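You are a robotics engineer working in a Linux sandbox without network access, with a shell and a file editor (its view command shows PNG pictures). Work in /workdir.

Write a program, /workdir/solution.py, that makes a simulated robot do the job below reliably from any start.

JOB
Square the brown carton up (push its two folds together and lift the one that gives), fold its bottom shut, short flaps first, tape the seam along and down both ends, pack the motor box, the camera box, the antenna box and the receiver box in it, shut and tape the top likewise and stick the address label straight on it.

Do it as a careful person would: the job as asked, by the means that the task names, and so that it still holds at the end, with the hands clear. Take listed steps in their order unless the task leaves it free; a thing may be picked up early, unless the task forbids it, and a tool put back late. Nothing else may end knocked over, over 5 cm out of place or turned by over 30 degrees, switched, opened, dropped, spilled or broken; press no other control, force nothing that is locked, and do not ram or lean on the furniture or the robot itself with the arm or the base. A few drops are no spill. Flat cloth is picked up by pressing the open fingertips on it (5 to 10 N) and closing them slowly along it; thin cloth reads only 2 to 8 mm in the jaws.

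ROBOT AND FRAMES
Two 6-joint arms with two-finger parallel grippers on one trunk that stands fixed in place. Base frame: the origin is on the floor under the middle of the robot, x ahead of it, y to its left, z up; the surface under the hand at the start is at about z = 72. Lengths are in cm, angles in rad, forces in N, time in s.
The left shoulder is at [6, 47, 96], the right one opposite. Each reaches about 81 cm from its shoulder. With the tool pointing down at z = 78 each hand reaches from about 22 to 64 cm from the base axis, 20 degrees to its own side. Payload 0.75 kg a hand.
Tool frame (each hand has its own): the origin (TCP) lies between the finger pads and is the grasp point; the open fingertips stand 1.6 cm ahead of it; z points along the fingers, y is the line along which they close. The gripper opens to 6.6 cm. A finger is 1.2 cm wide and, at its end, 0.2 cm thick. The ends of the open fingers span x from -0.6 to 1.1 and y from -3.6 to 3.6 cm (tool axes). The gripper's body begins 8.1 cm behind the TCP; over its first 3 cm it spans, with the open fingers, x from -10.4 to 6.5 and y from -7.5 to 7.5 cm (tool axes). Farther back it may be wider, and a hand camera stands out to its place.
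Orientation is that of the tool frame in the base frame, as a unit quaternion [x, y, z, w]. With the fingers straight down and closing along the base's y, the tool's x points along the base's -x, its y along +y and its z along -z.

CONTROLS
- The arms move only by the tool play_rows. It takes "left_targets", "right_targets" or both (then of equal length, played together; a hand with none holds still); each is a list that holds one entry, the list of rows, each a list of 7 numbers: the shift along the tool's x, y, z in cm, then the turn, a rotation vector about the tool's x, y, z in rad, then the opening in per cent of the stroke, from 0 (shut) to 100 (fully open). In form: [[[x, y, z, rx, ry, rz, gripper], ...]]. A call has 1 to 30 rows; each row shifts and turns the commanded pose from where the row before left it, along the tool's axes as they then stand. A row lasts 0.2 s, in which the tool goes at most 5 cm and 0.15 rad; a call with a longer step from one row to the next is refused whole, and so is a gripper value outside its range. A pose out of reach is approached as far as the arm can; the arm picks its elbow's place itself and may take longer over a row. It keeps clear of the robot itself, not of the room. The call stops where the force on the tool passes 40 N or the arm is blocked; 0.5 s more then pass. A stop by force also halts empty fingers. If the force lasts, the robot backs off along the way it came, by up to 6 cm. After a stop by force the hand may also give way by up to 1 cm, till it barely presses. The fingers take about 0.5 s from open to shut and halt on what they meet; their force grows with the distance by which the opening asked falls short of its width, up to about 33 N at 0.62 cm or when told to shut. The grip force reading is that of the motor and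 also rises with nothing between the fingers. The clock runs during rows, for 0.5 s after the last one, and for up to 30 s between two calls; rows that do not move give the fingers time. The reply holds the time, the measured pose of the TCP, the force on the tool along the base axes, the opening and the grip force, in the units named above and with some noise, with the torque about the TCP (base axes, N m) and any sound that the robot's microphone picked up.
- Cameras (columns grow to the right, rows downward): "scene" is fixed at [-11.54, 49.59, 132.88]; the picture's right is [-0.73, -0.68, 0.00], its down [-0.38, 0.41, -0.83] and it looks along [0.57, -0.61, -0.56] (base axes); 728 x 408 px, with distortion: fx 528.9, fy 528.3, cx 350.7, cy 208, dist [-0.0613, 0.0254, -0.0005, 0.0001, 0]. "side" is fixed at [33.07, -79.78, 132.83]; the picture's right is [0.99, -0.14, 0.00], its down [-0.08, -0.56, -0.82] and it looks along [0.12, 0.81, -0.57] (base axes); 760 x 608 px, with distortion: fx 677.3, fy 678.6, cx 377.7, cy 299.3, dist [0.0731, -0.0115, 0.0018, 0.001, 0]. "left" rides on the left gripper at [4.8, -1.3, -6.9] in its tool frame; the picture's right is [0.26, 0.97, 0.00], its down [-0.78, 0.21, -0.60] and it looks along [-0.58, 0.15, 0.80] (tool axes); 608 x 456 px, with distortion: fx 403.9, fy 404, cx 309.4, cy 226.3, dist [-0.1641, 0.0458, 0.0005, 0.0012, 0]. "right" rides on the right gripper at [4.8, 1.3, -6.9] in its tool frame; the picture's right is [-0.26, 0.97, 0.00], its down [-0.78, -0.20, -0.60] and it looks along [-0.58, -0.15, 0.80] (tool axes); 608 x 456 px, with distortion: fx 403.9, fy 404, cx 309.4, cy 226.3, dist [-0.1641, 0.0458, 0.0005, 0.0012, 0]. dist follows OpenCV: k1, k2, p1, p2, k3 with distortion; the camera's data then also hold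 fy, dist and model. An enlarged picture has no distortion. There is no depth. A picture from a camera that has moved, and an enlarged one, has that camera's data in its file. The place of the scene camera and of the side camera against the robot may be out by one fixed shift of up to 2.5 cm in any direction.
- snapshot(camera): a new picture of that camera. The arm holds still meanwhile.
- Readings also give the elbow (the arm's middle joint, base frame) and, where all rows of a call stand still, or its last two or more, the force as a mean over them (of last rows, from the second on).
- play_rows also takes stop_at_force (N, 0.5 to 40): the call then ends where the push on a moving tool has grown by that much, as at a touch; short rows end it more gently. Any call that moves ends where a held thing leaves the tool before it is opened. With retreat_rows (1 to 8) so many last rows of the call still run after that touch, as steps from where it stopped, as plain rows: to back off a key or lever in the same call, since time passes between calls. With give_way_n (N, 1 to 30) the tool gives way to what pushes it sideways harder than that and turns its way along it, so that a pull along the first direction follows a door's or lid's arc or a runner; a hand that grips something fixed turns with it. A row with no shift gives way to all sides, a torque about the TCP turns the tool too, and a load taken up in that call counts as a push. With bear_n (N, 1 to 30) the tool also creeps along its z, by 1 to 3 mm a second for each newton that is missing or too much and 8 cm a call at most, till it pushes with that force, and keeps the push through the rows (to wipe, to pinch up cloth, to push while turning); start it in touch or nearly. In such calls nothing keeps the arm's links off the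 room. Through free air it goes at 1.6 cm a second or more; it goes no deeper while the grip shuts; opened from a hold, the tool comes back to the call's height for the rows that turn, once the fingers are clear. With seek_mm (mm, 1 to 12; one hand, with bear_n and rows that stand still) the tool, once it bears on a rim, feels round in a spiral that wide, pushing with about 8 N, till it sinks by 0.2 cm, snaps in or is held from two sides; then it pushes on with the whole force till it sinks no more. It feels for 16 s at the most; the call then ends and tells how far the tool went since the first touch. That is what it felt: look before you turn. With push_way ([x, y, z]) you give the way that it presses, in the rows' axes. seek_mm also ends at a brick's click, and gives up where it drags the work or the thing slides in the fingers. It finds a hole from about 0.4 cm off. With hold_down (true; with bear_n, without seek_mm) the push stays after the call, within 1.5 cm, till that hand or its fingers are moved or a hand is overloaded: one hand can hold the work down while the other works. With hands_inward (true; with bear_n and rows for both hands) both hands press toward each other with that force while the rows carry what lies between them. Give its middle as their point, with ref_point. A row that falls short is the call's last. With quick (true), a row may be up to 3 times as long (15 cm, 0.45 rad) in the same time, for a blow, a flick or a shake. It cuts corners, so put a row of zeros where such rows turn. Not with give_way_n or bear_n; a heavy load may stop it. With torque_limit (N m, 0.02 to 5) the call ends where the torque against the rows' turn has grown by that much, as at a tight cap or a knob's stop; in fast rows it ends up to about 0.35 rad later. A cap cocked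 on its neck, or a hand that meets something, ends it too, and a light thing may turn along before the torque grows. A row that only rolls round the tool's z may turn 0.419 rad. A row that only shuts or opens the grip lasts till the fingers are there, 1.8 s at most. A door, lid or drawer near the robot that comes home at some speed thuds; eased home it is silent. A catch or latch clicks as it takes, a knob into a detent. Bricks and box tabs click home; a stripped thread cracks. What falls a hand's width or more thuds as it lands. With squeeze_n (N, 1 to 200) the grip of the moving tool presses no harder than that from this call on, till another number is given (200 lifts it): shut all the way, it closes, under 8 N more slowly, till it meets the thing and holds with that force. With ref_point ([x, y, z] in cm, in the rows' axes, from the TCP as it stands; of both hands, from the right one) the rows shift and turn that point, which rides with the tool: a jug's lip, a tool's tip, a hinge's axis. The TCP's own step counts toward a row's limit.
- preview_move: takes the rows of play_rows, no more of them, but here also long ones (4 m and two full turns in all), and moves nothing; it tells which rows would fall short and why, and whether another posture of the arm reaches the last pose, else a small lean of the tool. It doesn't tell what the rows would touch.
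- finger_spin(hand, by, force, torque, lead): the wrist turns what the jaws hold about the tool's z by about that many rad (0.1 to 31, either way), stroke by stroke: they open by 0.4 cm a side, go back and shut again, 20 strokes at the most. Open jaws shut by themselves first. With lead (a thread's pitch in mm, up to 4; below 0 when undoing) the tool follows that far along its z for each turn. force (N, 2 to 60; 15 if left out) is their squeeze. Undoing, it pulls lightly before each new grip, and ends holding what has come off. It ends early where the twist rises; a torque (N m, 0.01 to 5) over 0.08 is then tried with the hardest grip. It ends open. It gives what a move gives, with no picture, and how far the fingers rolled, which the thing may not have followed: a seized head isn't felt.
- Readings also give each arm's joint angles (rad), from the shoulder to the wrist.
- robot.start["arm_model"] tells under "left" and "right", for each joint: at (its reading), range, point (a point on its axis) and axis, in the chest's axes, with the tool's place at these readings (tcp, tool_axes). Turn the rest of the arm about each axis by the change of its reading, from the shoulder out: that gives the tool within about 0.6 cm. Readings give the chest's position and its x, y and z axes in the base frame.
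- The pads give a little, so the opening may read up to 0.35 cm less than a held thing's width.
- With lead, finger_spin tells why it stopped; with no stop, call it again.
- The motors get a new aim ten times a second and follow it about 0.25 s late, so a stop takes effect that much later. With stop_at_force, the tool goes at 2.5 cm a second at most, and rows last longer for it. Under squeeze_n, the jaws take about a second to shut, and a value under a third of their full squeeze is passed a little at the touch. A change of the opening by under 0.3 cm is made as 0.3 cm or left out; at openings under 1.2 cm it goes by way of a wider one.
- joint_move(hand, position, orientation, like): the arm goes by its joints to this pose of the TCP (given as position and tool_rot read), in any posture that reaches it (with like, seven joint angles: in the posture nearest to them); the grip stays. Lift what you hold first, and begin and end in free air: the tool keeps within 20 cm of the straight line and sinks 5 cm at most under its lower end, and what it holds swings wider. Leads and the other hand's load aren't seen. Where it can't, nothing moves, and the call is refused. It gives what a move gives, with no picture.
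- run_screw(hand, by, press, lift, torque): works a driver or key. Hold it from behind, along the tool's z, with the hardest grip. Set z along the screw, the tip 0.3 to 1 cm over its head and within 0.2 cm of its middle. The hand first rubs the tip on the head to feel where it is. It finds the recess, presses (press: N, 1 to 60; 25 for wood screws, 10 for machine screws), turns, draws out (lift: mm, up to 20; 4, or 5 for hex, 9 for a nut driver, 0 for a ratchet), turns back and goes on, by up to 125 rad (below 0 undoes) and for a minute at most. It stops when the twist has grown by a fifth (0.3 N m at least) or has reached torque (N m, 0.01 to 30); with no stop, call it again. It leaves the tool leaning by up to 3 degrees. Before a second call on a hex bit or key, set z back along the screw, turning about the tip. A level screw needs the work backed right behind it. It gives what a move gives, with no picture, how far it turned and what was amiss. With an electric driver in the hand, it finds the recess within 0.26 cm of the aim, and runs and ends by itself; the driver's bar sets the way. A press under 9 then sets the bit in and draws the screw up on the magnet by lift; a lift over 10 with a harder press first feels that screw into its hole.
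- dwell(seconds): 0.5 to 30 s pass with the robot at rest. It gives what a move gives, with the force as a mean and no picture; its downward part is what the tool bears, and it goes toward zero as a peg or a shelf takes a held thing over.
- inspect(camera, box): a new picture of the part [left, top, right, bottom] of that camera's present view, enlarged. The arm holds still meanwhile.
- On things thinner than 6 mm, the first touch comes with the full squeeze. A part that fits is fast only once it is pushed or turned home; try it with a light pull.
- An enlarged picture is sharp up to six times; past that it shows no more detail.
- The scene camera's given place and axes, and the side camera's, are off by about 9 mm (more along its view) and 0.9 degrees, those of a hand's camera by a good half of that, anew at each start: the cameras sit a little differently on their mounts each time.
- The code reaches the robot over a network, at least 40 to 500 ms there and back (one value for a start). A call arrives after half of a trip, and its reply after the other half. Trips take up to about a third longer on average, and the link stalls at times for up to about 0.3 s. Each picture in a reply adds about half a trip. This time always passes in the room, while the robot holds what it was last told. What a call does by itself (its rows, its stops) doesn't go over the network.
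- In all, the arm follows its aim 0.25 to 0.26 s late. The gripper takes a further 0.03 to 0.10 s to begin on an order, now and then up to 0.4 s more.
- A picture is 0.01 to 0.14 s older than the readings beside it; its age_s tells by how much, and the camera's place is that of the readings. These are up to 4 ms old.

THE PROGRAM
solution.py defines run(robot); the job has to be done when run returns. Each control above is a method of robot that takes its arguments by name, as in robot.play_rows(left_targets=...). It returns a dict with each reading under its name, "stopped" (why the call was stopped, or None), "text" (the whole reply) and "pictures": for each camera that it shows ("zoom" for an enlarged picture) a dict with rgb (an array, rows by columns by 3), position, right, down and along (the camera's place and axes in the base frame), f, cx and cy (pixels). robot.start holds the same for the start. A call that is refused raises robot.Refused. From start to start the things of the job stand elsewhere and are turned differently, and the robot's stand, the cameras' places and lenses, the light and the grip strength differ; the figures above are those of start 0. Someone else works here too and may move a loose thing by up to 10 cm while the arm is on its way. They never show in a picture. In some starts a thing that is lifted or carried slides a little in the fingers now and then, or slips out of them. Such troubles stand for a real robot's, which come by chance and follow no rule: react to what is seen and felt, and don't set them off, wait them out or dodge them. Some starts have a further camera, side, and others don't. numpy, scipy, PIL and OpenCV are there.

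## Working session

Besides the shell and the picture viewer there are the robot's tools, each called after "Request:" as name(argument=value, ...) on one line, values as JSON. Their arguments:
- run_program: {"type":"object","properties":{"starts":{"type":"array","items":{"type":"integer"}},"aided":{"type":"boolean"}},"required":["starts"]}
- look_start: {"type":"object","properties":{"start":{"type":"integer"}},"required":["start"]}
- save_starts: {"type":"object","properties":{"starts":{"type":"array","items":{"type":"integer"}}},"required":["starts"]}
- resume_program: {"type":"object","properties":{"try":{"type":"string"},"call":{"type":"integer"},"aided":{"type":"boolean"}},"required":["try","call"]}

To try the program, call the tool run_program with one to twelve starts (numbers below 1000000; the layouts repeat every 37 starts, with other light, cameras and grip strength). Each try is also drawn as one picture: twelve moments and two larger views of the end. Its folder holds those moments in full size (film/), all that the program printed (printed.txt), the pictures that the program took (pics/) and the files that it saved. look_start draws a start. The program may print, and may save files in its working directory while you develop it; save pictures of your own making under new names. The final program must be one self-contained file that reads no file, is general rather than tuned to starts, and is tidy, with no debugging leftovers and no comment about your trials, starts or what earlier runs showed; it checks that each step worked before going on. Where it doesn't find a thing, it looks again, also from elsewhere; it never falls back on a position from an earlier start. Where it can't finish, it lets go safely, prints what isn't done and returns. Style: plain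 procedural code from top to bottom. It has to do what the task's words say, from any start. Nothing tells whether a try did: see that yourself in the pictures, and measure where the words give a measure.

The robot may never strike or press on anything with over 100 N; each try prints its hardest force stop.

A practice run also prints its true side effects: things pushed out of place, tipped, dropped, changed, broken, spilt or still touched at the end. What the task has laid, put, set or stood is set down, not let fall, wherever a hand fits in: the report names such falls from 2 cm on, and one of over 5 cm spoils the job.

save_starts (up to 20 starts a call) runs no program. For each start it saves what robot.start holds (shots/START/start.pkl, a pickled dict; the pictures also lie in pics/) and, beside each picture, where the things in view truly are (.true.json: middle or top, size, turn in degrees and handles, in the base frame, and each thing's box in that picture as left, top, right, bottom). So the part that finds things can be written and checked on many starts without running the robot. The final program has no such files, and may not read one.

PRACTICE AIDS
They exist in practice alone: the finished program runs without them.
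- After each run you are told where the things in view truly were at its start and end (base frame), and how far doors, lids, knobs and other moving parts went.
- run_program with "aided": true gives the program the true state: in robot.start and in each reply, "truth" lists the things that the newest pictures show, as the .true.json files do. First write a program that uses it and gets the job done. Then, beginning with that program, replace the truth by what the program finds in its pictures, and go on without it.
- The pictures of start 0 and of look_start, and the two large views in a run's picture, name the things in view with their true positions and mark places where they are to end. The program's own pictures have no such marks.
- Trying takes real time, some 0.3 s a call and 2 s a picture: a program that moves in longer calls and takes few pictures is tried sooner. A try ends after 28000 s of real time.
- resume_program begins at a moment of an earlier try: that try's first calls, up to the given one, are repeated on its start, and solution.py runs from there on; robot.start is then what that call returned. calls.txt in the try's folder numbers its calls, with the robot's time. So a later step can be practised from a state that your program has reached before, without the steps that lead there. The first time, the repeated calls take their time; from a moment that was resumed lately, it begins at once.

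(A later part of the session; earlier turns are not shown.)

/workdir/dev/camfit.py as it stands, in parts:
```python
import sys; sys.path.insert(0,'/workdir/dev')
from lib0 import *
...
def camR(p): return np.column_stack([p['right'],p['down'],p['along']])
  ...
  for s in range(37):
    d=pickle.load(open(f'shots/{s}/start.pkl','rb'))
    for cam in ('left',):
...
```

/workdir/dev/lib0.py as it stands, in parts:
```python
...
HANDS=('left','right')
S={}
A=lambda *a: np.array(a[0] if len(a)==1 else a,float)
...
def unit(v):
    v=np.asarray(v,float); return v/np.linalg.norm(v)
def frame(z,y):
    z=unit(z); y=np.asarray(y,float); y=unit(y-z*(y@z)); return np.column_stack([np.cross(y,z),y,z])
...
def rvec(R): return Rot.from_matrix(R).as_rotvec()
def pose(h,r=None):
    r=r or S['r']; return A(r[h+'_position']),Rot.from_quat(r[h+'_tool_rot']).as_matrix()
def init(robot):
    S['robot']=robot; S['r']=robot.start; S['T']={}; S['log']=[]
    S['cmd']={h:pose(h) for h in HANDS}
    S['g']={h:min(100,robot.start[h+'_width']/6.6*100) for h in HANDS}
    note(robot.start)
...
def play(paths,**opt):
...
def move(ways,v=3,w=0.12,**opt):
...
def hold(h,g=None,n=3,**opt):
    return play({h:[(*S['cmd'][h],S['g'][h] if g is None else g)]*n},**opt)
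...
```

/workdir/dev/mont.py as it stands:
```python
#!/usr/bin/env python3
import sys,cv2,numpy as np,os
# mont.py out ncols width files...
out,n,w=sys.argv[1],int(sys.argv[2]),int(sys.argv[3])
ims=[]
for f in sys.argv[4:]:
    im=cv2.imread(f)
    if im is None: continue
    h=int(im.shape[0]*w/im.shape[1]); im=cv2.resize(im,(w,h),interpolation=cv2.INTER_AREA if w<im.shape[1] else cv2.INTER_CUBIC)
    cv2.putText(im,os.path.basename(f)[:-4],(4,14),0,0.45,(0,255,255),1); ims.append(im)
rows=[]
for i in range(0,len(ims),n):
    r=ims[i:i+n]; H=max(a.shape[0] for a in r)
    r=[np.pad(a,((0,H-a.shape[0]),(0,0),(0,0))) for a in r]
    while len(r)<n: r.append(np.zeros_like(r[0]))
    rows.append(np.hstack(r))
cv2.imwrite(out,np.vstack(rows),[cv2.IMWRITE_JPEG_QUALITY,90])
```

```bash
cd /workdir; cat >> dev/lib0.py <<'E'
SIDE={'left':-1.0,'right':1.0}
QLO=A(-3.054,-1.815,0.035,-3.054,-1.833,-3.054); QHI=A(3.054,1.222,3.107,3.054,2.199,3.054)
M0=A([[0,0,1],[0,1,0],[-1,0,0]])
def rx(a): c,s=np.cos(a),np.sin(a); return A([[1,0,0],[0,c,-s],[0,s,c]])
def ry(a): c,s=np.cos(a),np.sin(a); return A([[c,0,s],[0,1,0],[-s,0,c]])
def rz(a): c,s=np.cos(a),np.sin(a); return A([[c,-s,0],[s,c,0],[0,0,1]])
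L1,L2,L3,KINK=30.58,30.0,19.98,0.1962
def joints(h,r=None): return A((r or S['r'])[h+'_joint angles'])[[0,1,3,4,5,6]]
def chain(h,q):
    s=SIDE[h]; sh=A(6,-47*s,96); R1=rz(s*q[0])
    el=sh+R1@ry(q[1]+KINK)@A(0,0,L1); R3=R1@ry(q[1]+q[2]-np.pi/2)
    wr=el+L2*R3[:,0]; R4=R3@rx(s*q[3]); R6=R4@ry(q[4])@rx(s*q[5])
    return wr+L3*R6[:,0],R6@M0,[sh,sh,el,wr,wr,wr],[s*Z,R1[:,1],R1[:,1],s*R3[:,0],R4[:,1],s*R6[:,0]]
def fk(h,q): return chain(h,q)[:2]
def jac(h,q):
    p,R,pts,ax=chain(h,q)
    return np.column_stack([np.r_[np.cross(a,p-o),a] for o,a in zip(pts,ax)])
def ik(h,p,R,near=None):
    s=SIDE[h]; w=A(p)-L3*R[:,2]-A(6,-47*s,96); d=np.linalg.norm(w)
    if d>L1+L2-0.05 or d<8: return None
    az=np.arctan2(w[1],w[0]); rad=np.hypot(w[0],w[1])
    a=np.arctan2(rad,w[2])-np.arccos((L1**2+d*d-L2**2)/(2*L1*d))
    b=np.arctan2(L1*np.cos(a)-w[2],rad-L1*np.sin(a))
    W=(rz(az)@ry(b)).T@R@M0.T
    q5=np.arccos(np.clip(W[0,0],-1,1)); q4=np.arctan2(W[1,0],-W[2,0]); q6=np.arctan2(W[0,1],W[0,2])
    wrap=lambda x:(x+np.pi)%(2*np.pi)-np.pi
    sols=[A(s*az,a-KINK,b-a+KINK+np.pi/2,s*wrap(q4+k),f*q5,s*wrap(q6+k)) for k,f in ((0,1),(np.pi,-1))]
    if near is None: return sols[0]
    for q in sols: q[[3,5]]=near[[3,5]]+wrap(q[[3,5]]-near[[3,5]])
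    return min(sols,key=lambda q:np.abs(q-near).sum())
def margin(q): return -1 if q is None else float(np.minimum(q-QLO,QHI-q).min())
CAMP={'left':A(4.8,-1.3,-6.9),'right':A(4.8,1.3,-6.9)}
CAMA={'left':unit([-0.58,0.15,0.8]),'right':unit([-0.58,-0.15,0.8])}
E
cat > /tmp/g.py <<'E'
import sys; sys.path.insert(0,'/workdir/dev')
from lib0 import *
for s in (0,1):
  d=pickle.load(open(f'shots/{s}/start.pkl','rb'))
  for h in HANDS:
    q=joints(h,d); p,R=fk(h,q); P,Q=pose(h,d); print(p-P,np.degrees(rvec(R@Q.T)),ik(h,P,Q)-q)
rng=np.random.default_rng(0)
out={}
for h in HANDS:
    V=[]
    while len(V)<26:
        tgt=A(rng.uniform(38,62),rng.uniform(-5,25) if h=='left' else rng.uniform(-20,22),75)
        z=unit(rng.normal(size=3)*[.6,.6,.3]+[0.3,0.3*SIDE[h],-.7]); R=frame(z,rng.normal(size=3))
        al=R@CAMA[h]
        if al[2]>-0.55: continue
        p=tgt-al*rng.uniform(28,40)-R@CAMP[h]
        q=ik(h,p,R)
        if margin(q)<0.25 or abs(q[3])>2 or q[4]<0.35 or q[2]<0.6 or p[2]<88 or p[0]>52 or p[0]<24 or z[2]>-0.1: continue
        V.append(q)
    o=[V.pop(int(np.argmin([np.abs(v-joints(h,d)).max() for v in V])))]
    while V: o.append(V.pop(int(np.argmin([np.abs(v-o[-1]).max() for v in V]))))
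    out[h]=np.round(o,3).tolist()
open('dev/views.py','w').write('VIEWS='+repr(out)+'\n')
E
python3 /tmp/g.py; cat > dev/e3.py <<'E'
def jgo(h,q1,**opt):
    q0=ik(h,*S['cmd'][h],near=joints(h)); n=int(np.abs(A(q1)-q0).max()/0.06)+2
    return play({h:[(*fk(h,q0+(A(q1)-q0)*k/n),S['g'][h]) for k in range(1,n+1)]},**opt)
def run(robot):
    init(robot); out=[]
    park=A(0.0,-0.3,1.6,0,1.5,0)
    for h,o in (('left','right'),('right','left')):
        jgo(o,park)
        for q in VIEWS[h]:
            r=jgo(h,q)
            r2=robot.snapshot(camera=h); p=r2['pictures'][h]
            out.append(dict(h=h,qc=q,r={k:v for k,v in r.items() if k!='pictures'},pic=p))
            print(h,(joints(h)-q).round(3).tolist(),A(r[h+'_contact_force']))
    pickle.dump(out,open('views.pkl','wb'))
E
dev/b dev/lib0.py dev/views.py dev/e3.py
```

```text
[0.01 0.05 0.03] [-0.    0.04 -0.06] [ 0.  0. -0. -0. -0.  0.]
[-0.04  0.02 -0.04] [-0.11  0.1   0.06] [-0. -0.  0. -0. -0. -0.]
[-0.02 -0.02 -0.03] [0.04 0.07 0.01] [-0. -0.  0. -0. -0. -0.]
[-0.01  0.03 -0.07] [-0.09  0.15 -0.01] [-0. -0.  0. -0. -0. -0.]
00:06:56
```

Request:
run_program(starts=[18])

```text
start 18: the program ran to its end; ended at 255 s after 112 calls; force stops 0; side effects: none; picture: runs/007_start18/film.png
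truly, at the start (base frame, cm): brown carton middle [41.5, -1.5, 72.2], turned -90.0 degrees; motor box middle [36.5, 33.3, 74.0], turned 87.0 degrees; brown carton inside top [37.0, -1.5, 79.8], turned -90.0 degrees; camera box middle [29.5, 20.0, 73.8], turned -96.0 degrees; antenna box middle [44.6, 27.9, 73.4], turned 112.0 degrees; receiver box middle [38.5, 18.8, 73.2], turned -4.0 degrees; address label middle [51.8, 27.0, 79.5], turned -90.0 degrees; brown carton left bottom flap middle [33.0, 2.0, 72.8], turned to 0.0 degrees (shut 90.0, open 0.0); label feeder middle [55.6, 27.0, 75.7], turned -90.0 degrees; brown carton front bottom flap middle [32.6, -1.5, 72.2], turned to 0.0 degrees (shut 90.0, open 0.0); brown carton left wall middle [41.5, 2.0, 72.8], turned to 2.0 degrees (shut 90.0, open 0.0); brown carton back bottom flap middle [32.6, -16.5, 73.1], turned to 0.0 degrees (shut 90.0, open 0.0); brown carton back wall middle [41.5, -16.5, 73.1], turned to 178.0 degrees (shut 90.0, open 0.0); brown carton left top flap middle [50.0, 2.0, 72.8], turned to 0.0 degrees (shut 90.0, open 0.0); brown carton front top flap middle [50.4, -1.5, 72.2], turned to 0.0 degrees (shut 90.0, open 0.0); brown carton back top flap middle [50.4, -16.5, 73.1], turned to 0.0 degrees (shut 90.0, open 0.0)
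truly, at the end (base frame, cm): brown carton middle [41.5, -1.5, 72.2], turned -90.0 degrees; motor box middle [36.5, 33.3, 74.0], turned 87.0 degrees; brown carton inside top [37.0, -1.5, 79.8], turned -90.0 degrees; camera box middle [29.5, 20.0, 73.8], turned -96.0 degrees; antenna box middle [44.6, 27.9, 73.4], turned 112.0 degrees; receiver box middle [38.5, 18.8, 73.2], turned -4.0 degrees; address label middle [51.8, 27.0, 79.5], turned -90.0 degrees; red tape gun middle [43.9, -42.8, 74.9], turned 5.0 degrees; brown carton right wall middle [41.5, -20.0, 72.4], turned to 2.0 degrees (shut 90.0, open 0.0); brown carton right bottom flap middle [33.0, -20.0, 72.4], turned to -0.0 degrees (shut 90.0, open 0.0); brown carton back wall middle [41.5, -16.5, 73.1], turned to 178.0 degrees (shut 90.0, open 0.0); brown carton back bottom flap middle [32.6, -16.5, 73.1], turned to 0.0 degrees (shut 90.0, open 0.0); brown carton right top flap middle [50.0, -20.0, 72.4], turned to -0.0 degrees (shut 90.0, open 0.0); brown carton back top flap middle [50.4, -16.5, 73.1], turned to 0.0 degrees (shut 90.0, open 0.0); power lead middle [35.0, -64.2, 72.3]; power lead middle [41.8, -64.2, 72.3]
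truly, parts that move: brown carton left bottom flap turns from 90 (shut) to 0 (open) degrees: 0 at the start, 0 to 0 on the way, 0 at the end; brown carton front bottom flap turns from 90 (shut) to 0 (open) degrees: 0 at the start, 0 to 0 on the way, 0 at the end; brown carton left wall turns from 90 (shut) to 0 (open) degrees: 2 at the start, 2 to 2 on the way, 2 at the end; brown carton back bottom flap turns from 90 (shut) to 0 (open) degrees: 0 at the start, 0 to 0 on the way, 0 at the end; brown carton back wall turns from 90 (shut) to 0 (open) degrees: 178 at the start, 178 to 178 on the way, 178 at the end; brown carton left top flap turns from 90 (shut) to 0 (open) degrees: 0 at the start, 0 to 0 on the way, 0 at the end; brown carton front top flap turns from 90 (shut) to 0 (open) degrees: 0 at the start, 0 to 0 on the way, 0 at the end; brown carton back top flap turns from 90 (shut) to 0 (open) degrees: 0 at the start, 0 to 0 on the way, 0 at the end
.007, -0.004, -0.009] [ 1.8 -0.7 -7.4]
left [-0.003, 0.018, -0.004, 0.001, 0.002, -0.005] [ 8.5 -9.8  0.1]
left [-0.002, -0.003, 0.013, -0.003, 0.0, 0.003] [-4.4  9.1 -1.4]
left [0.0, -0.006, 0.011, -0.007, 0.006, 0.004] [-10.2   7.3  -0.7]
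left [-0.002, -0.002, 0.01, -0.009, -0.005, -0.008] [-13.3   9.7  -3.4]
left [0.0, 0.017, -0.003, -0.014, 0.0, 0.011] [  8.  -11.    0.2]
left [-0.003, 0.003, 0.001, 0.002, 0.01, -0.006] [-12.9  19.1  -0.1]
left [0.002, 0.024, -0.008, 0.006, 0.006, -0.013] [12.3 -0.7 -6. ]
left [-0.002, -0.001, 0.012, 0.004, -0.004, 0.007] [-7.6 17.1 -5. ]
left [0.003, -0.006, 0.015, 0.0, -0.004, 0.012] [-8.  12.6 -0.6]
left [-0.002, 0.001, -0.007, 0.0, 0.007, 0.002] [ 0.3 -3.   4.3]
right [-0.003, -0.011, 0.017, 0.006, 0.003, -0.01] [-13.9  -6.5  -1.8]
right [0.001, -0.011, 0.015, -0.002, 0.006, -0.003] [-11.6 -11.4  -1.1]
right [0.0, 0.014, -0.005, 0.011, 0.003, -0.014] [10.9  9.1 -4.6]
right [-0.002, -0.005, 0.007, 0.015, -0.001, -0.005] [-16.2 -12.5  -4.9]
right [-0.003, -0.007, -0.007, 0.009, 0.007, -0.001] [-0.8 -1.2  3.4]
right [0.002, 0.016, -0.008, 0.006, -0.003, 0.008] [10.3 11.  -2.7]
right [0.002, -0.012, -0.008, -0.002, 0.01, 0.008] [-0.1  2.7  5.9]
right [0.002, 0.011, -0.003, -0.012, -0.006, 0.01] [ 6.2 11.5 -3.1]
right [0.001, 0.004, 0.012, 0.003, -0.014, 0.005] [ 3.   3.1 -5.8]
right [-0.001, -0.013, 0.01, 0.007, -0.005, 0.006] [ -5.3 -11.1  -1.7]
right [0.002, -0.017, 0.02, -0.005, -0.011, 0.0] [ -7.4 -13.7  -4.4]
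right [-0.004, 0.006, 0.0, 0.006, 0.007, -0.011] [11.5  5.4  1.2]
right [-0.002, -0.013, 0.001, 0.007, 0.006, -0.005] [2.4 1.2 3.5]
right [-0.006, -0.01, 0.018, 0.012, -0.007, 0.002] [-13.7  -8.7  -3.1]
right [0.0, -0.014, 0.018, 0.009, -0.009, -0.001] [-14.5 -18.3  -6.1]
right [-0.002, 0.018, -0.007, 0.007, 0.009, 0.001] [10.  14.6 -2.6]
right [-0.001, 0.011, 0.0, 0.025, -0.003, -0.019] [11.9  5.1 -2.3]
right [-0.001, -0.007, 0.019, 0.011, -0.005, -0.018] [-10.3   0.5  -0.4]
right [-0.002, -0.012, 0.014, 0.014, -0.009, 0.008] [ -9.4 -13.8  -3.1]
right [0.0, -0.009, -0.008, 0.004, 0.01, -0.001] [0.7 3.4 4. ]
right [-0.003, 0.012, -0.005, -0.008, -0.003, 0.008] [ 3.4 10.1 -5.6]
right [0.001, 0.014, 0.014, -0.009, 0.011, 0.015] [-1.4 -0.1 -6.4]
right [0.004, -0.009, 0.011, -0.009, 0.012, 0.019] [ -3.1 -10.    2.1]
right [0.002, -0.01, 0.02, -0.016, -0.005, 0.015] [ -5.3 -15.4  -0.4]
right [0.0, 0.015, 0.021, 0.001, -0.013, 0.001] [ 2.1  2.3 -6.2]
right [0.0, 0.008, 0.003, 0.021, 0.018, -0.017] [ 9.7 -0.4 -3.2]
```

```bash
cd /workdir; ls runs/007_start18; cat > dev/ba.py <<'E'
import sys; sys.path.insert(0,'/workdir/dev')
from camfit import *
from scipy.sparse import lil_matrix
run=sys.argv[1]
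V=pickle.load(open(run+'/views.pkl','rb'))
sift=cv2.SIFT_create(1500,contrastThreshold=0.025)
F=[]
for v in V:
    p=v['pic']; g=cv2.cvtColor(p['rgb'],cv2.COLOR_RGB2GRAY)
    g2=cv2.resize(g,None,fx=2,fy=2,interpolation=cv2.INTER_CUBIC)
    k,d=sift.detectAndCompute(g2,None); xy=(A([a.pt for a in k])-0.5)/2
    K=A([[p['f'],0,p['cx']],[0,p['fy'],p['cy']],[0,0,1]])
    n=cv2.undistortPointsIter(xy[:,None],K,p['dist'],None,None,(3,50,1e-9))[:,0]
    F.append((xy,n,d))
par={}
def find(a):
    while par.setdefault(a,a)!=a: a=par[a]
    return a
bf=cv2.BFMatcher()
for i in range(len(V)):
  for j in range(i):
    m=[a for a,b in bf.knnMatch(F[i][2],F[j][2],k=2) if a.distance<0.7*b.distance]
    m=[a for a in m if np.linalg.norm(F[i][0][a.queryIdx]-F[j][0][a.trainIdx])>6]
    if len(m)<12: continue
    a=F[i][1][[x.queryIdx for x in m]]; b=F[j][1][[x.trainIdx for x in m]]
    E,ok=cv2.findEssentialMat(a,b,np.eye(3),cv2.RANSAC,0.999,1.2/400)
    if ok is None or ok.sum()<12: continue
    for x,o in zip(m,ok[:,0]):
        if o: par[find((i,x.queryIdx))]=find((j,x.trainIdx))
tr={}
for a in list(par): tr.setdefault(find(a),[]).append(a)
tr=[t for t in tr.values() if len(t)>=3 and len({a for a,b in t})==len(t)]
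P=[];obs=[]
for t in tr:
    Am=np.zeros((3,3));b=np.zeros(3);ds=[]
    for i,k in t:
        d=unit(camR(V[i]['pic'])@np.r_[F[i][1][k],1]); M=np.eye(3)-np.outer(d,d); Am+=M; b+=M@V[i]['pic']['position']; ds.append(d)
    if np.linalg.eigvalsh(Am)[0]<0.1: continue
    x=np.linalg.solve(Am,b)
    if not(15<x[0]<110 and 62<x[2]<110): continue
    e=[np.degrees(np.arccos(unit(x-V[i]['pic']['position'])@d)) for (i,k),d in zip(t,ds)]
    if max(e)>10: continue
    for i,k in t: obs.append((i,len(P),*F[i][1][k]))
    P.append(x)
obs=A(obs); P=A(P); print(len(P),len(obs),np.bincount(obs[:,0].astype(int),minlength=len(V)))
pickle.dump((obs,P),open(run+'/tracks.pkl','wb'))
E
python3 dev/ba.py runs/007_start18; dev/mont.py v/a.jpg 6 300 $(ls runs/007_start18/pics/*.png | grep -v 000_ | awk 'NR%3==0')
```

```text
calls.txt
film
film.png
pics
printed.txt
solution.py
views.pkl
1140 6783 [138 168 125 319 250 189 104  61 348  58 199 235 118 306  83 430 320 240 167 116 246  78 120 333 244 147   4  96  89  48  75 103 122   4 125   6  30 108 125  53  77  78  41 118   0  39  94  32  26
  98  14  36]
```

View /workdir/v/a.jpg

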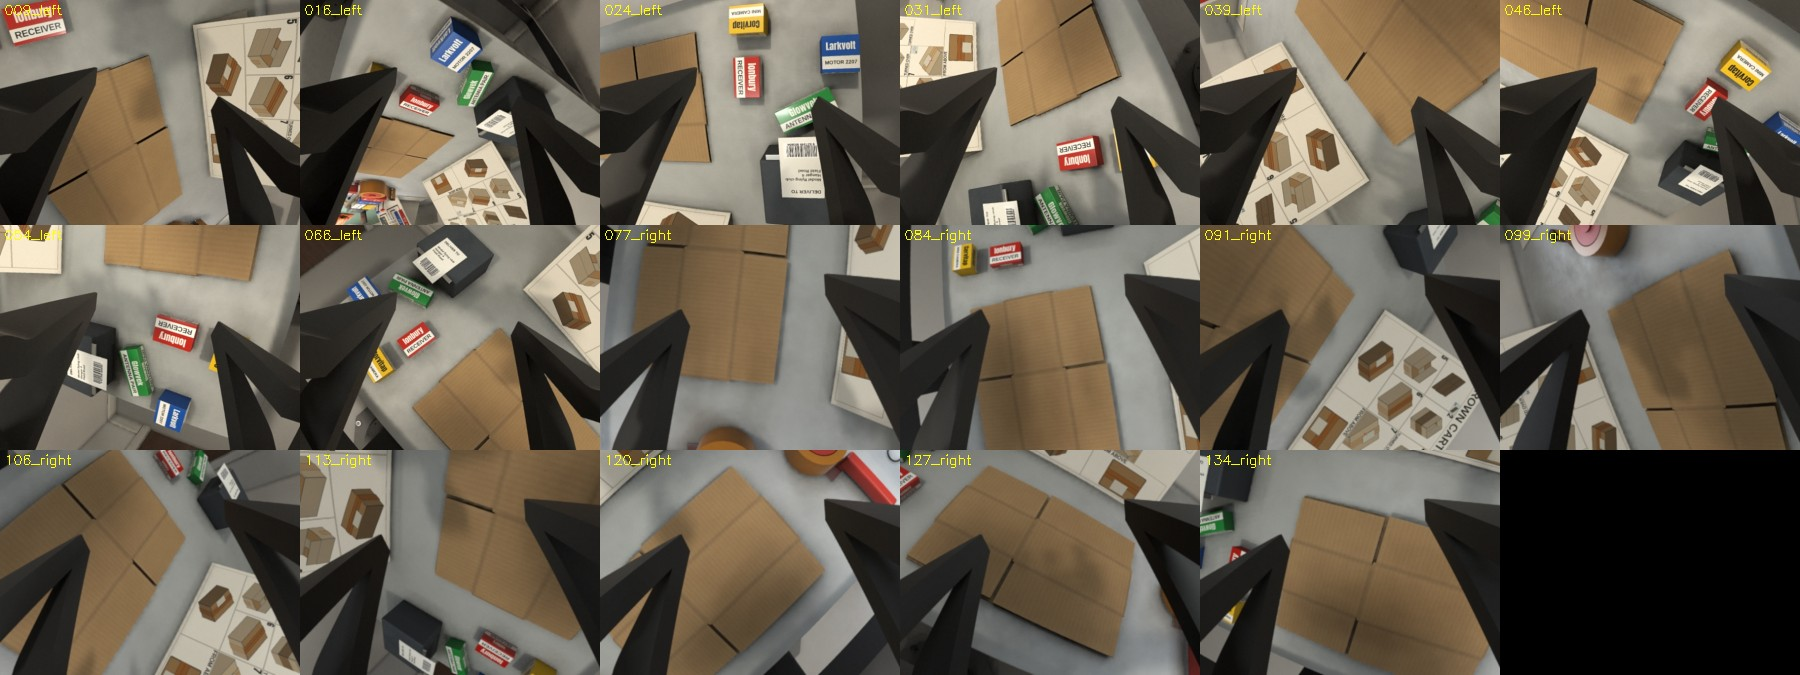

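```bash
cd /workdir; cat > dev/ba2.py <<'E'
import sys; sys.path.insert(0,'/workdir/dev')
from camfit import *
run=sys.argv[1]
V=pickle.load(open(run+'/views.pkl','rb')); obs,P=pickle.load(open(run+'/tracks.pkl','rb'))
ci=obs[:,0].astype(int); pi=obs[:,1].astype(int); uv=obs[:,2:]
def skew(v):
    M=np.zeros(v.shape[:-1]+(3,3)); M[...,0,1]=-v[...,2];M[...,0,2]=v[...,1];M[...,1,0]=v[...,2];M[...,1,2]=-v[...,0];M[...,2,0]=-v[...,1];M[...,2,1]=v[...,0]; return M
def ba(model,sig,P,iters=30,x=None,verbose=True):
    n=len(sig); x=np.zeros(n) if x is None else x; P=P.copy(); N=len(V)
    for it in range(iters):
        C,R=model(x); B=np.zeros((N,6,n))
        for k in range(n):
            y=x.copy(); y[k]+=1e-5; C2,R2=model(y)
            B[:,:3,k]=(C2-C)/1e-5; B[:,3:,k]=Rot.from_matrix(R2@R.transpose(0,2,1)).as_rotvec()/1e-5
        w=P[pi]-C[ci]; d=np.einsum('nji,nj->ni',R[ci],w); e=(d[:,:2]/d[:,2:]-uv)*404
        D=np.zeros((len(d),2,3)); D[:,0,0]=D[:,1,1]=404/d[:,2]; D[:,:,2]=-404*d[:,:2]/d[:,2:]**2
        Jp=D@R[ci].transpose(0,2,1); Jc=np.concatenate([-Jp,Jp@skew(w)],2)
        sc=max(0.7,20*0.7**it); W=1/(1+(e**2).sum(1)/sc**2)/(sc*0.7)**2
        U=np.zeros((N,6,6)); np.add.at(U,ci,W[:,None,None]*Jc.transpose(0,2,1)@Jc)
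        Vp=np.zeros((len(P),3,3)); np.add.at(Vp,pi,W[:,None,None]*Jp.transpose(0,2,1)@Jp); Vp+=1e-4*np.eye(3)
        Wm=np.zeros((N,len(P),6,3)); Wm[ci,pi]=W[:,None,None]*Jc.transpose(0,2,1)@Jp
        gc=np.zeros((N,6)); np.add.at(gc,ci,W[:,None]*np.einsum('nki,nk->ni',Jc,e)); gp=np.zeros((len(P),3)); np.add.at(gp,pi,W[:,None]*np.einsum('nki,nk->ni',Jp,e))
        Vi=np.linalg.inv(Vp); Y=(Wm@Vi).transpose(0,2,1,3).reshape(N*6,-1); Wf=Wm.transpose(0,2,1,3).reshape(N*6,-1)
        H=-Y@Wf.T
        for i in range(N): H[6*i:6*i+6,6*i:6*i+6]+=U[i]
        g=gc.ravel()-Y@gp.ravel(); Bf=B.reshape(N*6,n)
        Hx=Bf.T@H@Bf+np.diag(1/sig**2)
        dx=-np.linalg.solve(Hx,Bf.T@g+x/sig**2); x=x+dx
        P-=np.einsum('pij,pj->pi',Vi,gp+(Wf.T@(Bf@dx)).reshape(-1,3))
    r=np.linalg.norm(e,axis=1)
    if verbose: print('median px',np.median(r).round(3),'frac<1',(r<1).mean().round(3))
    return x,P,r,np.sqrt(np.diag(np.linalg.inv(Hx)))
TP=A([pose(v['h'],v['r'])[0] for v in V]); TR=A([pose(v['h'],v['r'])[1] for v in V])
C0=A([v['pic']['position'] for v in V]); R0=A([camR(v['pic']) for v in V]); hi=np.array([v['h']=='right' for v in V]).astype(int)
Q=A([joints(v['h'],v['r']) for v in V]); QC=A([v['qc'] for v in V])
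def apply(dp,E,m):
    m=m.reshape(2,6)[hi]
    C=C0+np.einsum('nij,nj->ni',TR,m[:,:3]); R=R0@Rot.from_rotvec(m[:,3:]).as_matrix()
    return TP+dp+np.einsum('nij,nj->ni',E,C-TP),E@R
if __name__=='__main__':
    def free(x):
        d=x[12:].reshape(-1,6); return apply(d[:,:3],Rot.from_rotvec(d[:,3:]).as_matrix(),x[:12])
    sig=np.r_[[.4]*3,[.008]*3,[.4]*3,[.008]*3,np.tile([.5]*3+[.05]*3,len(V))]
    x,P,r,sd=ba(free,sig,P); print(x[:12].reshape(2,6)*[1,1,1,57,57,57])
    pickle.dump((x,P,r,sd),open(run+'/free.pkl','wb'))
    for i,d in enumerate(x[12:].reshape(-1,6)):
        if (ci[r<1]==i).sum()>30: print(i,V[i]['h'][0],d[:3],np.degrees(d[3:]).round(1),'tool',np.degrees(TR[i].T@d[3:]).round(1),'q',np.degrees(np.linalg.solve(jac(V[i]['h'],Q[i]),d)).round(1))
E
time python3 dev/ba2.py runs/007_start18
```

```text
median px 0.208 frac<1 0.947
[[ 0.64 -0.2  -0.73 -0.06 -0.13  0.47]
 [-0.47 -0.17  0.31  0.08  0.11 -0.29]]
0 l [-0.13 -0.48  0.07] [-0.2 -0.5 -0.9] tool [-0.1 -0.7  0.8] q [ 0.5  0.1 -0.3 -0.3 -0.3 -0.2]
1 l [-0.16 -0.3  -0.12] [-0.1 -0.1 -1.6] tool [-1.1 -0.9  0.8] q [ 0.5 -0.3  0.9 -0.7 -1.2  0. ]
2 l [-0.14 -0.33  0.05] [ 0.  -0.6 -1.5] tool [-1.1 -0.4  1.1] q [ 0.5 -0.3  0.5 -0.7 -0.9 -0.2]
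3 l [-0.02 -0.29  0.1 ] [-0.1 -0.4 -1.5] tool [-0.9 -0.9  1. ] q [ 0.5 -0.4  0.4 -0.6 -0.8 -0.4]
4 l [0.11 0.02 0.17] [ 0.7 -1.  -1. ] tool [-1.   0.4  1.2] q [ 0.3 -0.4  0.3 -1.2 -0.7 -0.1]
5 l [0.05 0.33 0.13] [ 1.  -0.8 -0.6] tool [-0.9  0.6  0.9] q [-0.  -0.6  0.1 -1.3 -0.2  0. ]
6 l [-0.1  -0.18 -0.19] [ 0.5 -1.1 -0.4] tool [-1.1  0.2  0.6] q [ 0.7 -0.2  0.6 -1.1 -1.2  0.4]
7 l [-0.02 -0.15 -0.16] [-0.1 -0.6 -0.1] tool [-0.4 -0.4  0.2] q [ 0.3 -0.2  0.5 -0.4 -0.9 -0.1]
8 l [ 0.03 -0.08 -0.23] [ 0.5 -0.9 -0.1] tool [-0.8 -0.6  0. ] q [ 0.4 -0.2  0.4 -0.7 -0.9  0. ]
9 l [-0.29 -0.12 -0.35] [ 0.9 -0.5 -0. ] tool [-0.9 -0.3 -0.3] q [ 0.4 -0.4  1.  -0.7 -1.1 -0.2]
10 l [-0.13  0.2  -0.27] [ 1.6 -0.2 -0.1] tool [-0.6 -1.4  0.5] q [ 0.2 -0.5  0.2 -1.4 -1.3  0.7]
11 l [-0.17  0.24 -0.21] [ 1.6 -0.3 -0.2] tool [-1.1 -0.9  0.7] q [ 0.3 -0.6  0.1 -2.1 -1.4  1.5]
12 l [-0.31  0.19 -0.24] [ 1.6  0.  -0.5] tool [-1.6  0.1  0.3] q [ 0.2 -0.6  0.1 -1.9 -1.   1.3]
13 l [-0.3   0.19 -0.17] [ 1.5  0.5 -0.5] tool [-1.6 -0.   0.2] q [-0.1 -1.  -0.  -2.  -0.6  1.5]
14 l [-0.06  0.09 -0.13] [ 0.6 -1.2 -0.2] tool [-0.2 -0.7  1.1] q [ 0.3 -0.2  0.5 -0.2 -1.1 -0.8]
15 l [ 0.25  0.06 -0.14] [ 0.7 -1.   0.1] tool [ 0.4 -1.1  0.5] q [ 0.2 -0.1  0.  -0.7 -1.1  0. ]
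16 l [ 0.09 -0.27  0.08] [-0.4 -1.2 -0.4] tool [ 0.7 -0.7  0.8] q [ 0.5 -0.2  0.1 -0.5 -1.1 -0.1]
17 l [-0.12 -0.45  0.12] [-0.8 -0.9 -0.9] tool [ 1.  -0.5  1. ] q [ 0.6 -0.1  0.1 -0.4 -1.1 -0.1]
18 l [ 0.13 -0.36  0.1 ] [-0.1 -1.4 -0.8] tool [ 1.  -0.7  1.1] q [ 0.5 -0.1  0.3 -0.6 -1.4 -0.2]
19 l [ 0.29 -0.26 -0.11] [-0.  -1.2  0.3] tool [ 1.1 -0.4  0.5] q [ 0.3  0.1 -0.  -0.6 -1.4  0. ]
20 l [ 0.01 -0.49  0.32] [-0.8 -1.2 -1.3] tool [1.1 1.2 1.2] q [ 0.4 -0.2  0.1 -0.6 -1.4 -0.4]
21 l [-0.26 -0.51  0.34] [-0.8 -0.9 -1.9] tool [0.6 1.8 1.1] q [ 0.1 -0.6  1.   0.2 -2.2 -1.1]
22 l [-0.09  0.44 -0.48] [2.1 0.3 0.2] tool [ 2.  -0.3  0.7] q [ 0.  -0.2  0.2 -1.7 -1.7  0.6]
23 l [ 0.08 -0.27  0.16] [ 0.2 -1.1 -1.4] tool [-1.3  1.2  0.5] q [ 0.5 -0.3  0.7 -1.2 -1.1 -0.2]
24 l [ 0.12 -0.29  0.17] [ 0.  -1.3 -1.8] tool [-0.3  2.1  0.5] q [ 0.5 -0.6  1.3 -1.3 -1.7  0.1]
25 l [-0.4  -0.67  0.17] [-0.  -0.7 -2.2] tool [-0.4  2.1  1. ] q [ 0.5 -0.3  0.6 -1.1 -1.6 -0. ]
27 r [0.17 0.22 0.14] [ 0.3 -0.2  0.5] tool [ 0.2  0.4 -0.5] q [-0.1  0.6 -1.2  0.1  0.6 -0.2]
28 r [0.13 0.27 0.12] [ 0.3 -0.2  0.6] tool [ 0.4  0.4 -0.4] q [-0.1  0.5 -0.8 -0.1  0.6 -0.2]
29 r [ 0.24  0.03 -0.23] [0.4 0.1 0.5] tool [ 0.4  0.4 -0.3] q [-0.3  0.7 -0.6  0.8  0.3 -0.9]
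30 r [0.08 0.08 0.22] [0.1 0.3 0.6] tool [ 0.3  0.5 -0.3] q [-0.2  0.2 -0.9  1.2  0.7 -1.5]
31 r [ 0.06 -0.04 -0.17] [ 0.  -0.3  0.9] tool [-0.3  0.1 -0.9] q [-0.2 -0.   0.4  0.3 -0.8 -1.2]
32 r [0.07 0.21 0.29] [0.  0.1 0.6] tool [-0.1  0.4 -0.4] q [-0.2  0.  -0.7  1.8  0.3 -2.2]
34 r [0.16 0.24 0.39] [-0.1  0.5  0.5] tool [-0.3  0.4 -0.5] q [-0.2  0.3 -1.3  0.7  1.  -1.4]
37 r [ 0.18  0.06 -0.12] [ 0.1 -0.2  0.7] tool [-0.1  0.1 -0.7] q [-0.1  0.5 -0.3  0.1 -0.  -1. ]
38 r [ 0.12  0.17 -0.01] [ 0.1 -0.4  0.6] tool [ 0.   0.2 -0.7] q [ 0.1  0.4 -0.5 -0.   0.2 -0.5]
39 r [-0.1   0.23 -0.  ] [ 0.3 -0.2  0.4] tool [ 0.1 -0.1 -0.5] q [ 0.3 -0.   0.   0.1 -0.2 -0.2]
40 r [0.06 0.21 0.05] [0.2 0.1 0.5] tool [-0.1 -0.2 -0.5] q [ 0.   0.5 -1.1  0.2  0.4 -0.5]
41 r [0.04 0.33 0.06] [-0.  -0.   0.4] tool [ 0.1 -0.1 -0.3] q [ 0.2  0.4 -0.8  0.1  0.2 -0.4]
42 r [-0.11  0.13 -0.13] [-0.1 -0.3  0.4] tool [ 0.3  0.  -0.4] q [ 0.3 -0.   0.4 -0.4 -0.7  0.2]
43 r [ 0.2  -0.01 -0.16] [-0.  -0.2  0.8] tool [-0.1  0.2 -0.8] q [-0.   0.6 -0.6 -0.1  0.2 -0.8]
45 r [0.14 0.28 0.14] [-0.   0.2  0.3] tool [ 0.3 -0.2 -0.2] q [-0.1  0.1 -0.7  0.4 -0.4 -0.9]
46 r [-0.01 -0.04 -0.28] [ 0.2 -0.1  0.7] tool [ 0.7  0.2 -0. ] q [ 0.   0.   0.8 -0.8 -0.6  1. ]
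49 r [0.16 0.29 0.31] [-0.   0.1  0.2] tool [ 0.2  0.  -0.1] q [-0.1  0.4 -1.3  1.3  0.  -1.7]
real	0m4.318s
user	0m7.422s
sys	0m0.168s
```

```bash
cd /workdir; cat > dev/ba3.py <<'E'
exec(open('/workdir/dev/ba2.py').read().split("if __name__")[0])
x0,P,r,sd=pickle.load(open(run+'/free.pkl','rb'))
def grav(h,q):
    p,R,pts,ax=chain(h,q); sh,el,wr=pts[0],pts[2],pts[3]
    ms=[(0.8,sh+(el-sh)*0.75,2),(0.32,el+(wr-el)*0.35,3),(0.42,el+(wr-el)*0.85,4),(0.12,wr+R[:,2]*4.5,5),(0.60,wr+R[:,2]*11-R[:,0]*1.0,6)]
    return A([sum(m*9.81*(np.cross(c-pts[j],-Z)@ax[j])/100 for m,c,k in ms if k>j) for j in range(6)])
G=A([grav(v['h'],q) for v,q in zip(V,Q)])
DIR=np.sign(np.diff(np.vstack([Q[:1],Q]),axis=0))
J=A([jac(v['h'],q) for v,q in zip(V,Q)])
def mk(feats,post=None):
    def model(x):
        w=x[12:12+12*len(feats)].reshape(len(feats),2,6); dq=sum(w[k][hi]*f for k,f in enumerate(feats)); d=np.einsum('nij,nj->ni',J,dq)
        if post: d=post(d,x[12+12*len(feats):])
        return apply(d[:,:3],Rot.from_rotvec(d[:,3:]).as_matrix(),x[:12])
    return model
m=np.r_[[.4]*3,[.008]*3,[.4]*3,[.008]*3]
for name,feats in (('off',[1]),('off+G',[1,G]),('off+sgnG',[1,np.tanh(G/0.03)]),('off+G+sgn',[1,G,np.tanh(G/0.03)]),('off+G+sgn+dir',[1,G,np.tanh(G/0.03),DIR]),('off+G+sin+cos',[1,G,np.sin(Q),np.cos(Q)])):
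    print(name); x,P2,r,sd=ba(mk(feats),np.r_[m,[0.03]*12*len(feats)],P,iters=14)
    print(x[:12]*np.tile([1,1,1,57,57,57],2)); print(np.degrees(x[12:]).reshape(-1,12))
E
time python3 dev/ba3.py runs/007_start18
```

```text
off
median px 0.317 frac<1 0.918
[ 0.6  -0.58 -0.68  0.32  1.34 -1.86 -0.55 -0.12  0.53  0.03 -0.3  -0.  ]
[[ 0.31  0.01  0.15 -0.88 -1.52 -2.71 -0.01  0.22 -0.56 -0.22  0.06 -1.08]]
off+G
median px 0.304 frac<1 0.931
[ 0.59 -0.61 -0.71  0.31  1.47 -2.   -0.59 -0.1   0.47  0.11 -0.53  0.34]
[[ 0.33  0.02  0.13 -0.88 -1.51 -2.89  0.    0.4  -0.61 -0.22  0.11 -1.47]
 [-0.    0.01  0.01 -0.09 -0.06 -0.24 -0.   -0.01 -0.02  0.2   0.12 -0.  ]]
off+sgnG
median px 0.316 frac<1 0.921
[ 0.6  -0.56 -0.68  0.32  1.23 -1.72 -0.57 -0.1   0.53  0.06 -0.4   0.11]
[[ 0.3   0.02  0.07 -0.88 -1.52 -2.53 -0.02  0.11 -0.28 -0.23  0.06 -1.23]
 [ 0.    0.02  0.07 -0.    0.01 -0.01  0.    0.11 -0.28  0.05  0.01 -0.02]]
off+G+sgn
median px 0.3 frac<1 0.931
[ 0.6  -0.62 -0.71  0.29  1.49 -2.02 -0.59 -0.09  0.48  0.1  -0.55  0.34]
[[ 0.33  0.02  0.07 -0.88 -1.51 -2.94 -0.01  0.2  -0.31 -0.21  0.11 -1.48]
 [ 0.    0.01 -0.01 -0.19 -0.12 -1.06  0.   -0.02 -0.01  0.14  0.18  0.29]
 [ 0.    0.02  0.07  0.03  0.01  0.03  0.    0.2  -0.31  0.02 -0.02 -0.01]]
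off+G+sgn+dir
median px 0.289 frac<1 0.933
[ 0.59 -0.61 -0.7   0.3   1.44 -1.95 -0.58 -0.1   0.45  0.12 -0.47  0.25]
[[ 0.33  0.01  0.09 -0.88 -1.52 -2.85 -0.    0.22 -0.3  -0.2   0.12 -1.36]
 [-0.    0.01 -0.01 -0.18 -0.11 -0.57 -0.   -0.02 -0.02  0.23  0.2   0.61]
 [-0.    0.01  0.09  0.03  0.01  0.02 -0.    0.22 -0.3  -0.   -0.03 -0.02]
 [ 0.    0.   -0.   -0.01  0.    0.    0.01 -0.01  0.   -0.01  0.    0.  ]]
off+G+sin+cos
median px 0.287 frac<1 0.933
[ 0.61 -0.53 -0.67  0.34  0.94 -1.25 -0.61 -0.1   0.53  0.16 -0.32 -0.02]
[[ 0.24 -0.23  0.07 -0.92 -1.57 -1.98 -0.13  0.48 -0.56 -0.25  0.02 -1.08]
 [ 0.    0.05  0.02  0.19  0.    0.11  0.    0.01 -0.04  0.06  0.15 -0.15]
 [ 0.03 -0.11 -0.12  0.12  0.07  0.02  0.09 -0.14  0.06 -0.11 -0.   -0.01]
 [ 0.02  0.12 -0.1   0.04 -0.01 -0.    0.04 -0.24 -0.02  0.02  0.11  0.04]]
real	0m3.048s
user	0m5.694s
sys	0m0.172s
```

```bash
cd /workdir; cat > /tmp/l.py <<'E'
import sys; sys.argv=['','runs/007_start18']
exec(open('/workdir/dev/ba3.py').read().split("def mk")[0])
DQ=np.diff(np.vstack([QC[:1],QC]),axis=0)
for h in (0,1):
  for j in range(6):
    ok=(hi==h)&(np.abs(DQ[:,j])>0.08); ok[[0,26]]=False
    s=np.sign(DQ[ok,j]); X=np.column_stack([np.ones(ok.sum()),s,G[ok,j],s*np.abs(G[ok,j])]) if j in(1,2,3,4) else np.column_stack([np.ones(ok.sum()),s]); y=(Q-QC)[ok,j]*1000
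    w=np.linalg.lstsq(X,y,rcond=None)[0]; print(h,j,ok.sum(),w,'res',np.std(y-X@w).round(1),'G',G[ok,j].mean().round(2),G[ok,j].std().round(2))
E
python3 /tmp/l.py
cat > dev/e4.py <<'E'
def run(robot):
    init(robot)
    D=frame([0,0,-1],[0,1,0])
    def rep(tag):
        for h in HANDS:
            q=joints(h); qc=ik(h,*S['cmd'][h],near=q); J=jac(h,q); J[:3]/=100
            print(tag,h[0],pose(h)[0],'e',((q-qc)*1000).round(0),'tau',J.T@np.r_[S['r'][h+'_contact_force'],S['r'][h+'_wrist_torque']])
    move({'left':[([35,20,90],D,None)],'right':[([35,-20,90],D,None)]}); rep('a')
    move({'left':[([35,20,98],D,None)],'right':[([35,-20,98],D,None)]}); rep('up')
    play({h:[(*S['cmd'][h],100)]*10 for h in HANDS}); rep('hold both')
    play({h:[(*S['cmd'][h],100)]*10 for h in HANDS}); rep('hold both')
    hold('left'); rep('hold left')
    hold('right'); rep('hold right')
    S['r']=robot.dwell(seconds=2); rep('dwell')
    play({h:[(*S['cmd'][h],100)]*3 for h in HANDS}); rep('hold both')
    move({'left':[([35,20,90],D,None)],'right':[([35,-20,90],D,None)]}); rep('dn')
    move({'left':[([35,20,98],D,None)],'right':[([35,-20,98],D,None)]}); rep('up')
    for z in np.arange(97.7,95.5,-0.3):
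        move({'left':[([35,20,z],D,None)],'right':[([35,-20,z],D,None)]}); rep('z%.1f'%z)
E
dev/b dev/lib0.py dev/e4.py
```

```text
0 0 20 [-0.2 -2.2] res 2.9 G 0.0 0.0
0 1 22 [-1.84 -5.01  1.98 -1.33] res 2.2 G 5.72 2.01
0 2 20 [-5.88 -8.99  1.81  0.45] res 3.9 G 3.13 0.44
0 3 22 [ -2.7    2.66 -15.38 -25.5 ] res 5.4 G -0.03 0.31
0 4 18 [ 1.51 -4.66 -0.88  1.74] res 2.6 G -0.06 0.24
0 5 22 [-0.18 -3.48] res 7.3 G 0.01 0.03
1 0 21 [-0.55 -0.55] res 2.3 G 0.0 0.0
1 1 20 [-10.77 -12.33   1.75  -0.14] res 2.3 G 6.6 1.59
1 2 20 [10.55 -5.12 -1.38 -1.33] res 3.9 G 3.26 0.36
1 3 22 [  6.76   1.8  -22.58 -25.72] res 7.1 G 0.02 0.28
1 4 24 [ 0.38 -7.58 -6.72 -0.2 ] res 4.1 G -0.01 0.25
1 5 22 [ 0.43 -2.65] res 9.9 G 0.01 0.02
00:12:10
```

Request:
run_program(starts=[18])

```text
start 18: the program ran to its end; ended at 27 s after 18 calls; force stops 0; side effects: none; picture: runs/008_start18/film.png
truly, at the start (base frame, cm): brown carton middle [41.5, -1.5, 72.2], turned -90.0 degrees; motor box middle [36.5, 33.3, 74.0], turned 87.0 degrees; brown carton inside top [37.0, -1.5, 79.8], turned -90.0 degrees; camera box middle [29.5, 20.0, 73.8], turned -96.0 degrees; antenna box middle [44.6, 27.9, 73.4], turned 112.0 degrees; receiver box middle [38.5, 18.8, 73.2], turned -4.0 degrees; address label middle [51.8, 27.0, 79.5], turned -90.0 degrees; brown carton left bottom flap middle [33.0, 2.0, 72.8], turned to 0.0 degrees (shut 90.0, open 0.0); label feeder middle [55.6, 27.0, 75.7], turned -90.0 degrees; brown carton front bottom flap middle [32.6, -1.5, 72.2], turned to 0.0 degrees (shut 90.0, open 0.0); brown carton left wall middle [41.5, 2.0, 72.8], turned to 2.0 degrees (shut 90.0, open 0.0); brown carton back bottom flap middle [32.6, -16.5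, 73.1], turned to 0.0 degrees (shut 90.0, open 0.0); brown carton back wall middle [41.5, -16.5, 73.1], turned to 178.0 degrees (shut 90.0, open 0.0); brown carton left top flap middle [50.0, 2.0, 72.8], turned to 0.0 degrees (shut 90.0, open 0.0); brown carton front top flap middle [50.4, -1.5, 72.2], turned to 0.0 degrees (shut 90.0, open 0.0); brown carton back top flap middle [50.4, -16.5, 73.1], turned to 0.0 degrees (shut 90.0, open 0.0)
truly, at the end (base frame, cm): brown carton middle [41.5, -1.5, 72.2], turned -90.0 degrees; motor box middle [36.5, 33.3, 74.0], turned 87.0 degrees; brown carton inside top [37.0, -1.5, 79.8], turned -90.0 degrees; camera box middle [29.5, 20.0, 73.8], turned -96.0 degrees; antenna box middle [44.6, 27.9, 73.4], turned 112.0 degrees; receiver box middle [38.5, 18.8, 73.2], turned -4.0 degrees; address label middle [51.8, 27.0, 79.5], turned -90.0 degrees; brown carton back bottom flap middle [32.6, -16.5, 73.1], turned to 0.0 degrees (shut 90.0, open 0.0); brown carton back wall middle [41.5, -16.5, 73.1], turned to 178.0 degrees (shut 90.0, open 0.0); brown carton back top flap middle [50.4, -16.5, 73.1], turned to 0.0 degrees (shut 90.0, open 0.0); brown carton left bottom flap middle [33.0, 2.0, 72.8], turned to 0.0 degrees (shut 90.0, open 0.0); brown carton left wall middle [41.5, 2.0, 72.8], turned to 2.0 degrees (shut 90.0, open 0.0); label feeder middle [55.6, 27.0, 75.7], turned -90.0 degrees; brown carton front bottom flap middle [32.6, -1.5, 72.2], turned to 0.0 degrees (shut 90.0, open 0.0); brown carton left top flap middle [50.0, 2.0, 72.8], turned to 0.0 degrees (shut 90.0, open 0.0); red tape gun middle [43.9, -42.8, 74.9], turned 5.0 degrees
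truly, parts that move: brown carton left bottom flap turns from 90 (shut) to 0 (open) degrees: 0 at the start, 0 to 0 on the way, 0 at the end; brown carton front bottom flap turns from 90 (shut) to 0 (open) degrees: 0 at the start, 0 to 0 on the way, 0 at the end; brown carton left wall turns from 90 (shut) to 0 (open) degrees: 2 at the start, 2 to 2 on the way, 2 at the end; brown carton back bottom flap turns from 90 (shut) to 0 (open) degrees: 0 at the start, 0 to 0 on the way, 0 at the end; brown carton back wall turns from 90 (shut) to 0 (open) degrees: 178 at the start, 178 to 178 on the way, 178 at the end; brown carton left top flap turns from 90 (shut) to 0 (open) degrees: 0 at the start, 0 to 0 on the way, 0 at the end; brown carton front top flap turns from 90 (shut) to 0 (open) degrees: 0 at the start, 0 to 0 on the way, 0 at the end; brown carton back top flap turns from 90 (shut) to 0 (open) degrees: 0 at the start, 0 to 0 on the way, 0 at the end
[-1.  4.  8.  7. -3. -1.] tau [ 0.34  1.47  0.64  0.27 -0.52  0.04]
dwell l [35.07 20.09 97.39] e [-1. 15.  1. -5.  1.  0.] tau [-0.1   1.23 -0.7  -0.1  -1.07 -0.01]
dwell r [ 34.83 -20.05  97.62] e [-1.  4.  7.  5. -3. -1.] tau [-0.05  1.43  0.48  0.09 -0.56  0.07]
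hold both l [35.07 20.09 97.41] e [-1. 15.  1. -5.  1.  0.] tau [-0.33  0.85 -0.77 -0.21 -0.93  0.01]
hold both r [ 34.83 -20.04  97.65] e [-1.  4.  7.  5. -3. -1.] tau [-0.13  0.88 -0.17  0.03 -0.73  0.05]
dn l [35.24 19.86 90.52] e [  0.  -4. -13.  -3.   7.   0.] tau [ 0.29 -1.8  -1.85  0.14 -0.27  0.03]
dn r [ 35.09 -19.87  90.68] e [ -1. -12.  -6.   5.   5.  -1.] tau [-0.43 -1.68 -1.86 -0.11 -0.26  0.07]
up l [34.99 20.14 96.91] e [-1. 20. 10. -3. -6.  0.] tau [ 0.03  2.62  1.61 -0.01 -0.35 -0.02]
up r [ 34.78 -20.11  97.18] e [-1. 10. 15.  5. -8. -1.] tau [ 0.21  2.42  1.87  0.18 -0.18  0.03]
z97.7 l [35.01 20.14 97.02] e [-1. 18. -0. -3.  6.  0.] tau [-0.32  1.67 -0.13 -0.2  -0.74  0.  ]
z97.7 r [ 34.79 -20.1   97.23] e [-1.  8.  8.  5.  2. -1.] tau [-0.09  1.3   0.01  0.07 -0.42  0.05]
z97.4 l [35.17 19.99 97.01] e [-1. 16. -7. -3.  2.  0.] tau [-0.1  -0.28 -2.88 -0.14 -1.68 -0.06]
z97.4 r [ 34.9  -19.99  97.25] e [-1.  4.  1.  5.  2. -1.] tau [ 0.26  0.2  -1.69  0.21 -1.01  0.03]
z97.1 l [35.21 19.96 96.88] e [-1. 11. -7. -3.  1.  0.] tau [ 0.15 -0.89 -3.51 -0.03 -1.81 -0.02]
z97.1 r [ 35.01 -19.92  97.17] e [-1.  1. -4.  5.  1. -1.] tau [-0.43 -1.01 -3.68 -0.12 -1.77  0.04]
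z96.8 l [35.25 19.92 96.75] e [ -1.   9. -11.  -3.   4.   0.] tau [ 0.16 -1.08 -3.12 -0.01 -1.44 -0.03]
z96.8 r [ 35.03 -19.89  97.04] e [-1. -1. -6.  5.  4. -1.] tau [-0.28 -1.42 -3.24 -0.03 -1.26  0.05]
z96.5 l [35.21 19.96 96.52] e [ -1.   6. -11.  -3.   4.   0.] tau [-0.1  -1.09 -2.81 -0.09 -1.21 -0.01]
z96.5 r [ 34.98 -19.92  96.78] e [-1. -4. -4.  5.  4. -1.] tau [ 0.07 -1.39 -3.26  0.1  -1.31  0.04]
z96.2 l [35.23 19.93 96.37] e [ -1.   3. -10.  -3.   6.   0.] tau [ 0.01 -1.27 -2.67 -0.07 -0.99 -0.  ]
z96.2 r [ 34.98 -19.94  96.57] e [-1. -7. -1.  5.  2. -1.] tau [-0.13 -1.34 -2.57  0.   -0.85  0.01]
z95.9 l [35.19 19.96 96.13] e [-1.  0. -8. -3.  4.  0.] tau [-0.01 -1.25 -2.47 -0.04 -0.89  0.01]
z95.9 r [ 35.01 -19.93  96.4 ] e [ -1. -10.  -5.   5.   4.  -1.] tau [ 0.04 -1.6  -2.18  0.13 -0.42  0.04]
z95.6 l [35.2  19.95 95.97] e [ -1.  -2. -12.  -3.   6.   0.] tau [-0.23 -1.53 -2.   -0.15 -0.39 -0.  ]
z95.6 r [ 35.04 -19.91  96.23] e [ -1. -10.  -7.   5.   4.  -1.] tau [-0.17 -1.82 -2.   -0.03 -0.22  0.01]
```

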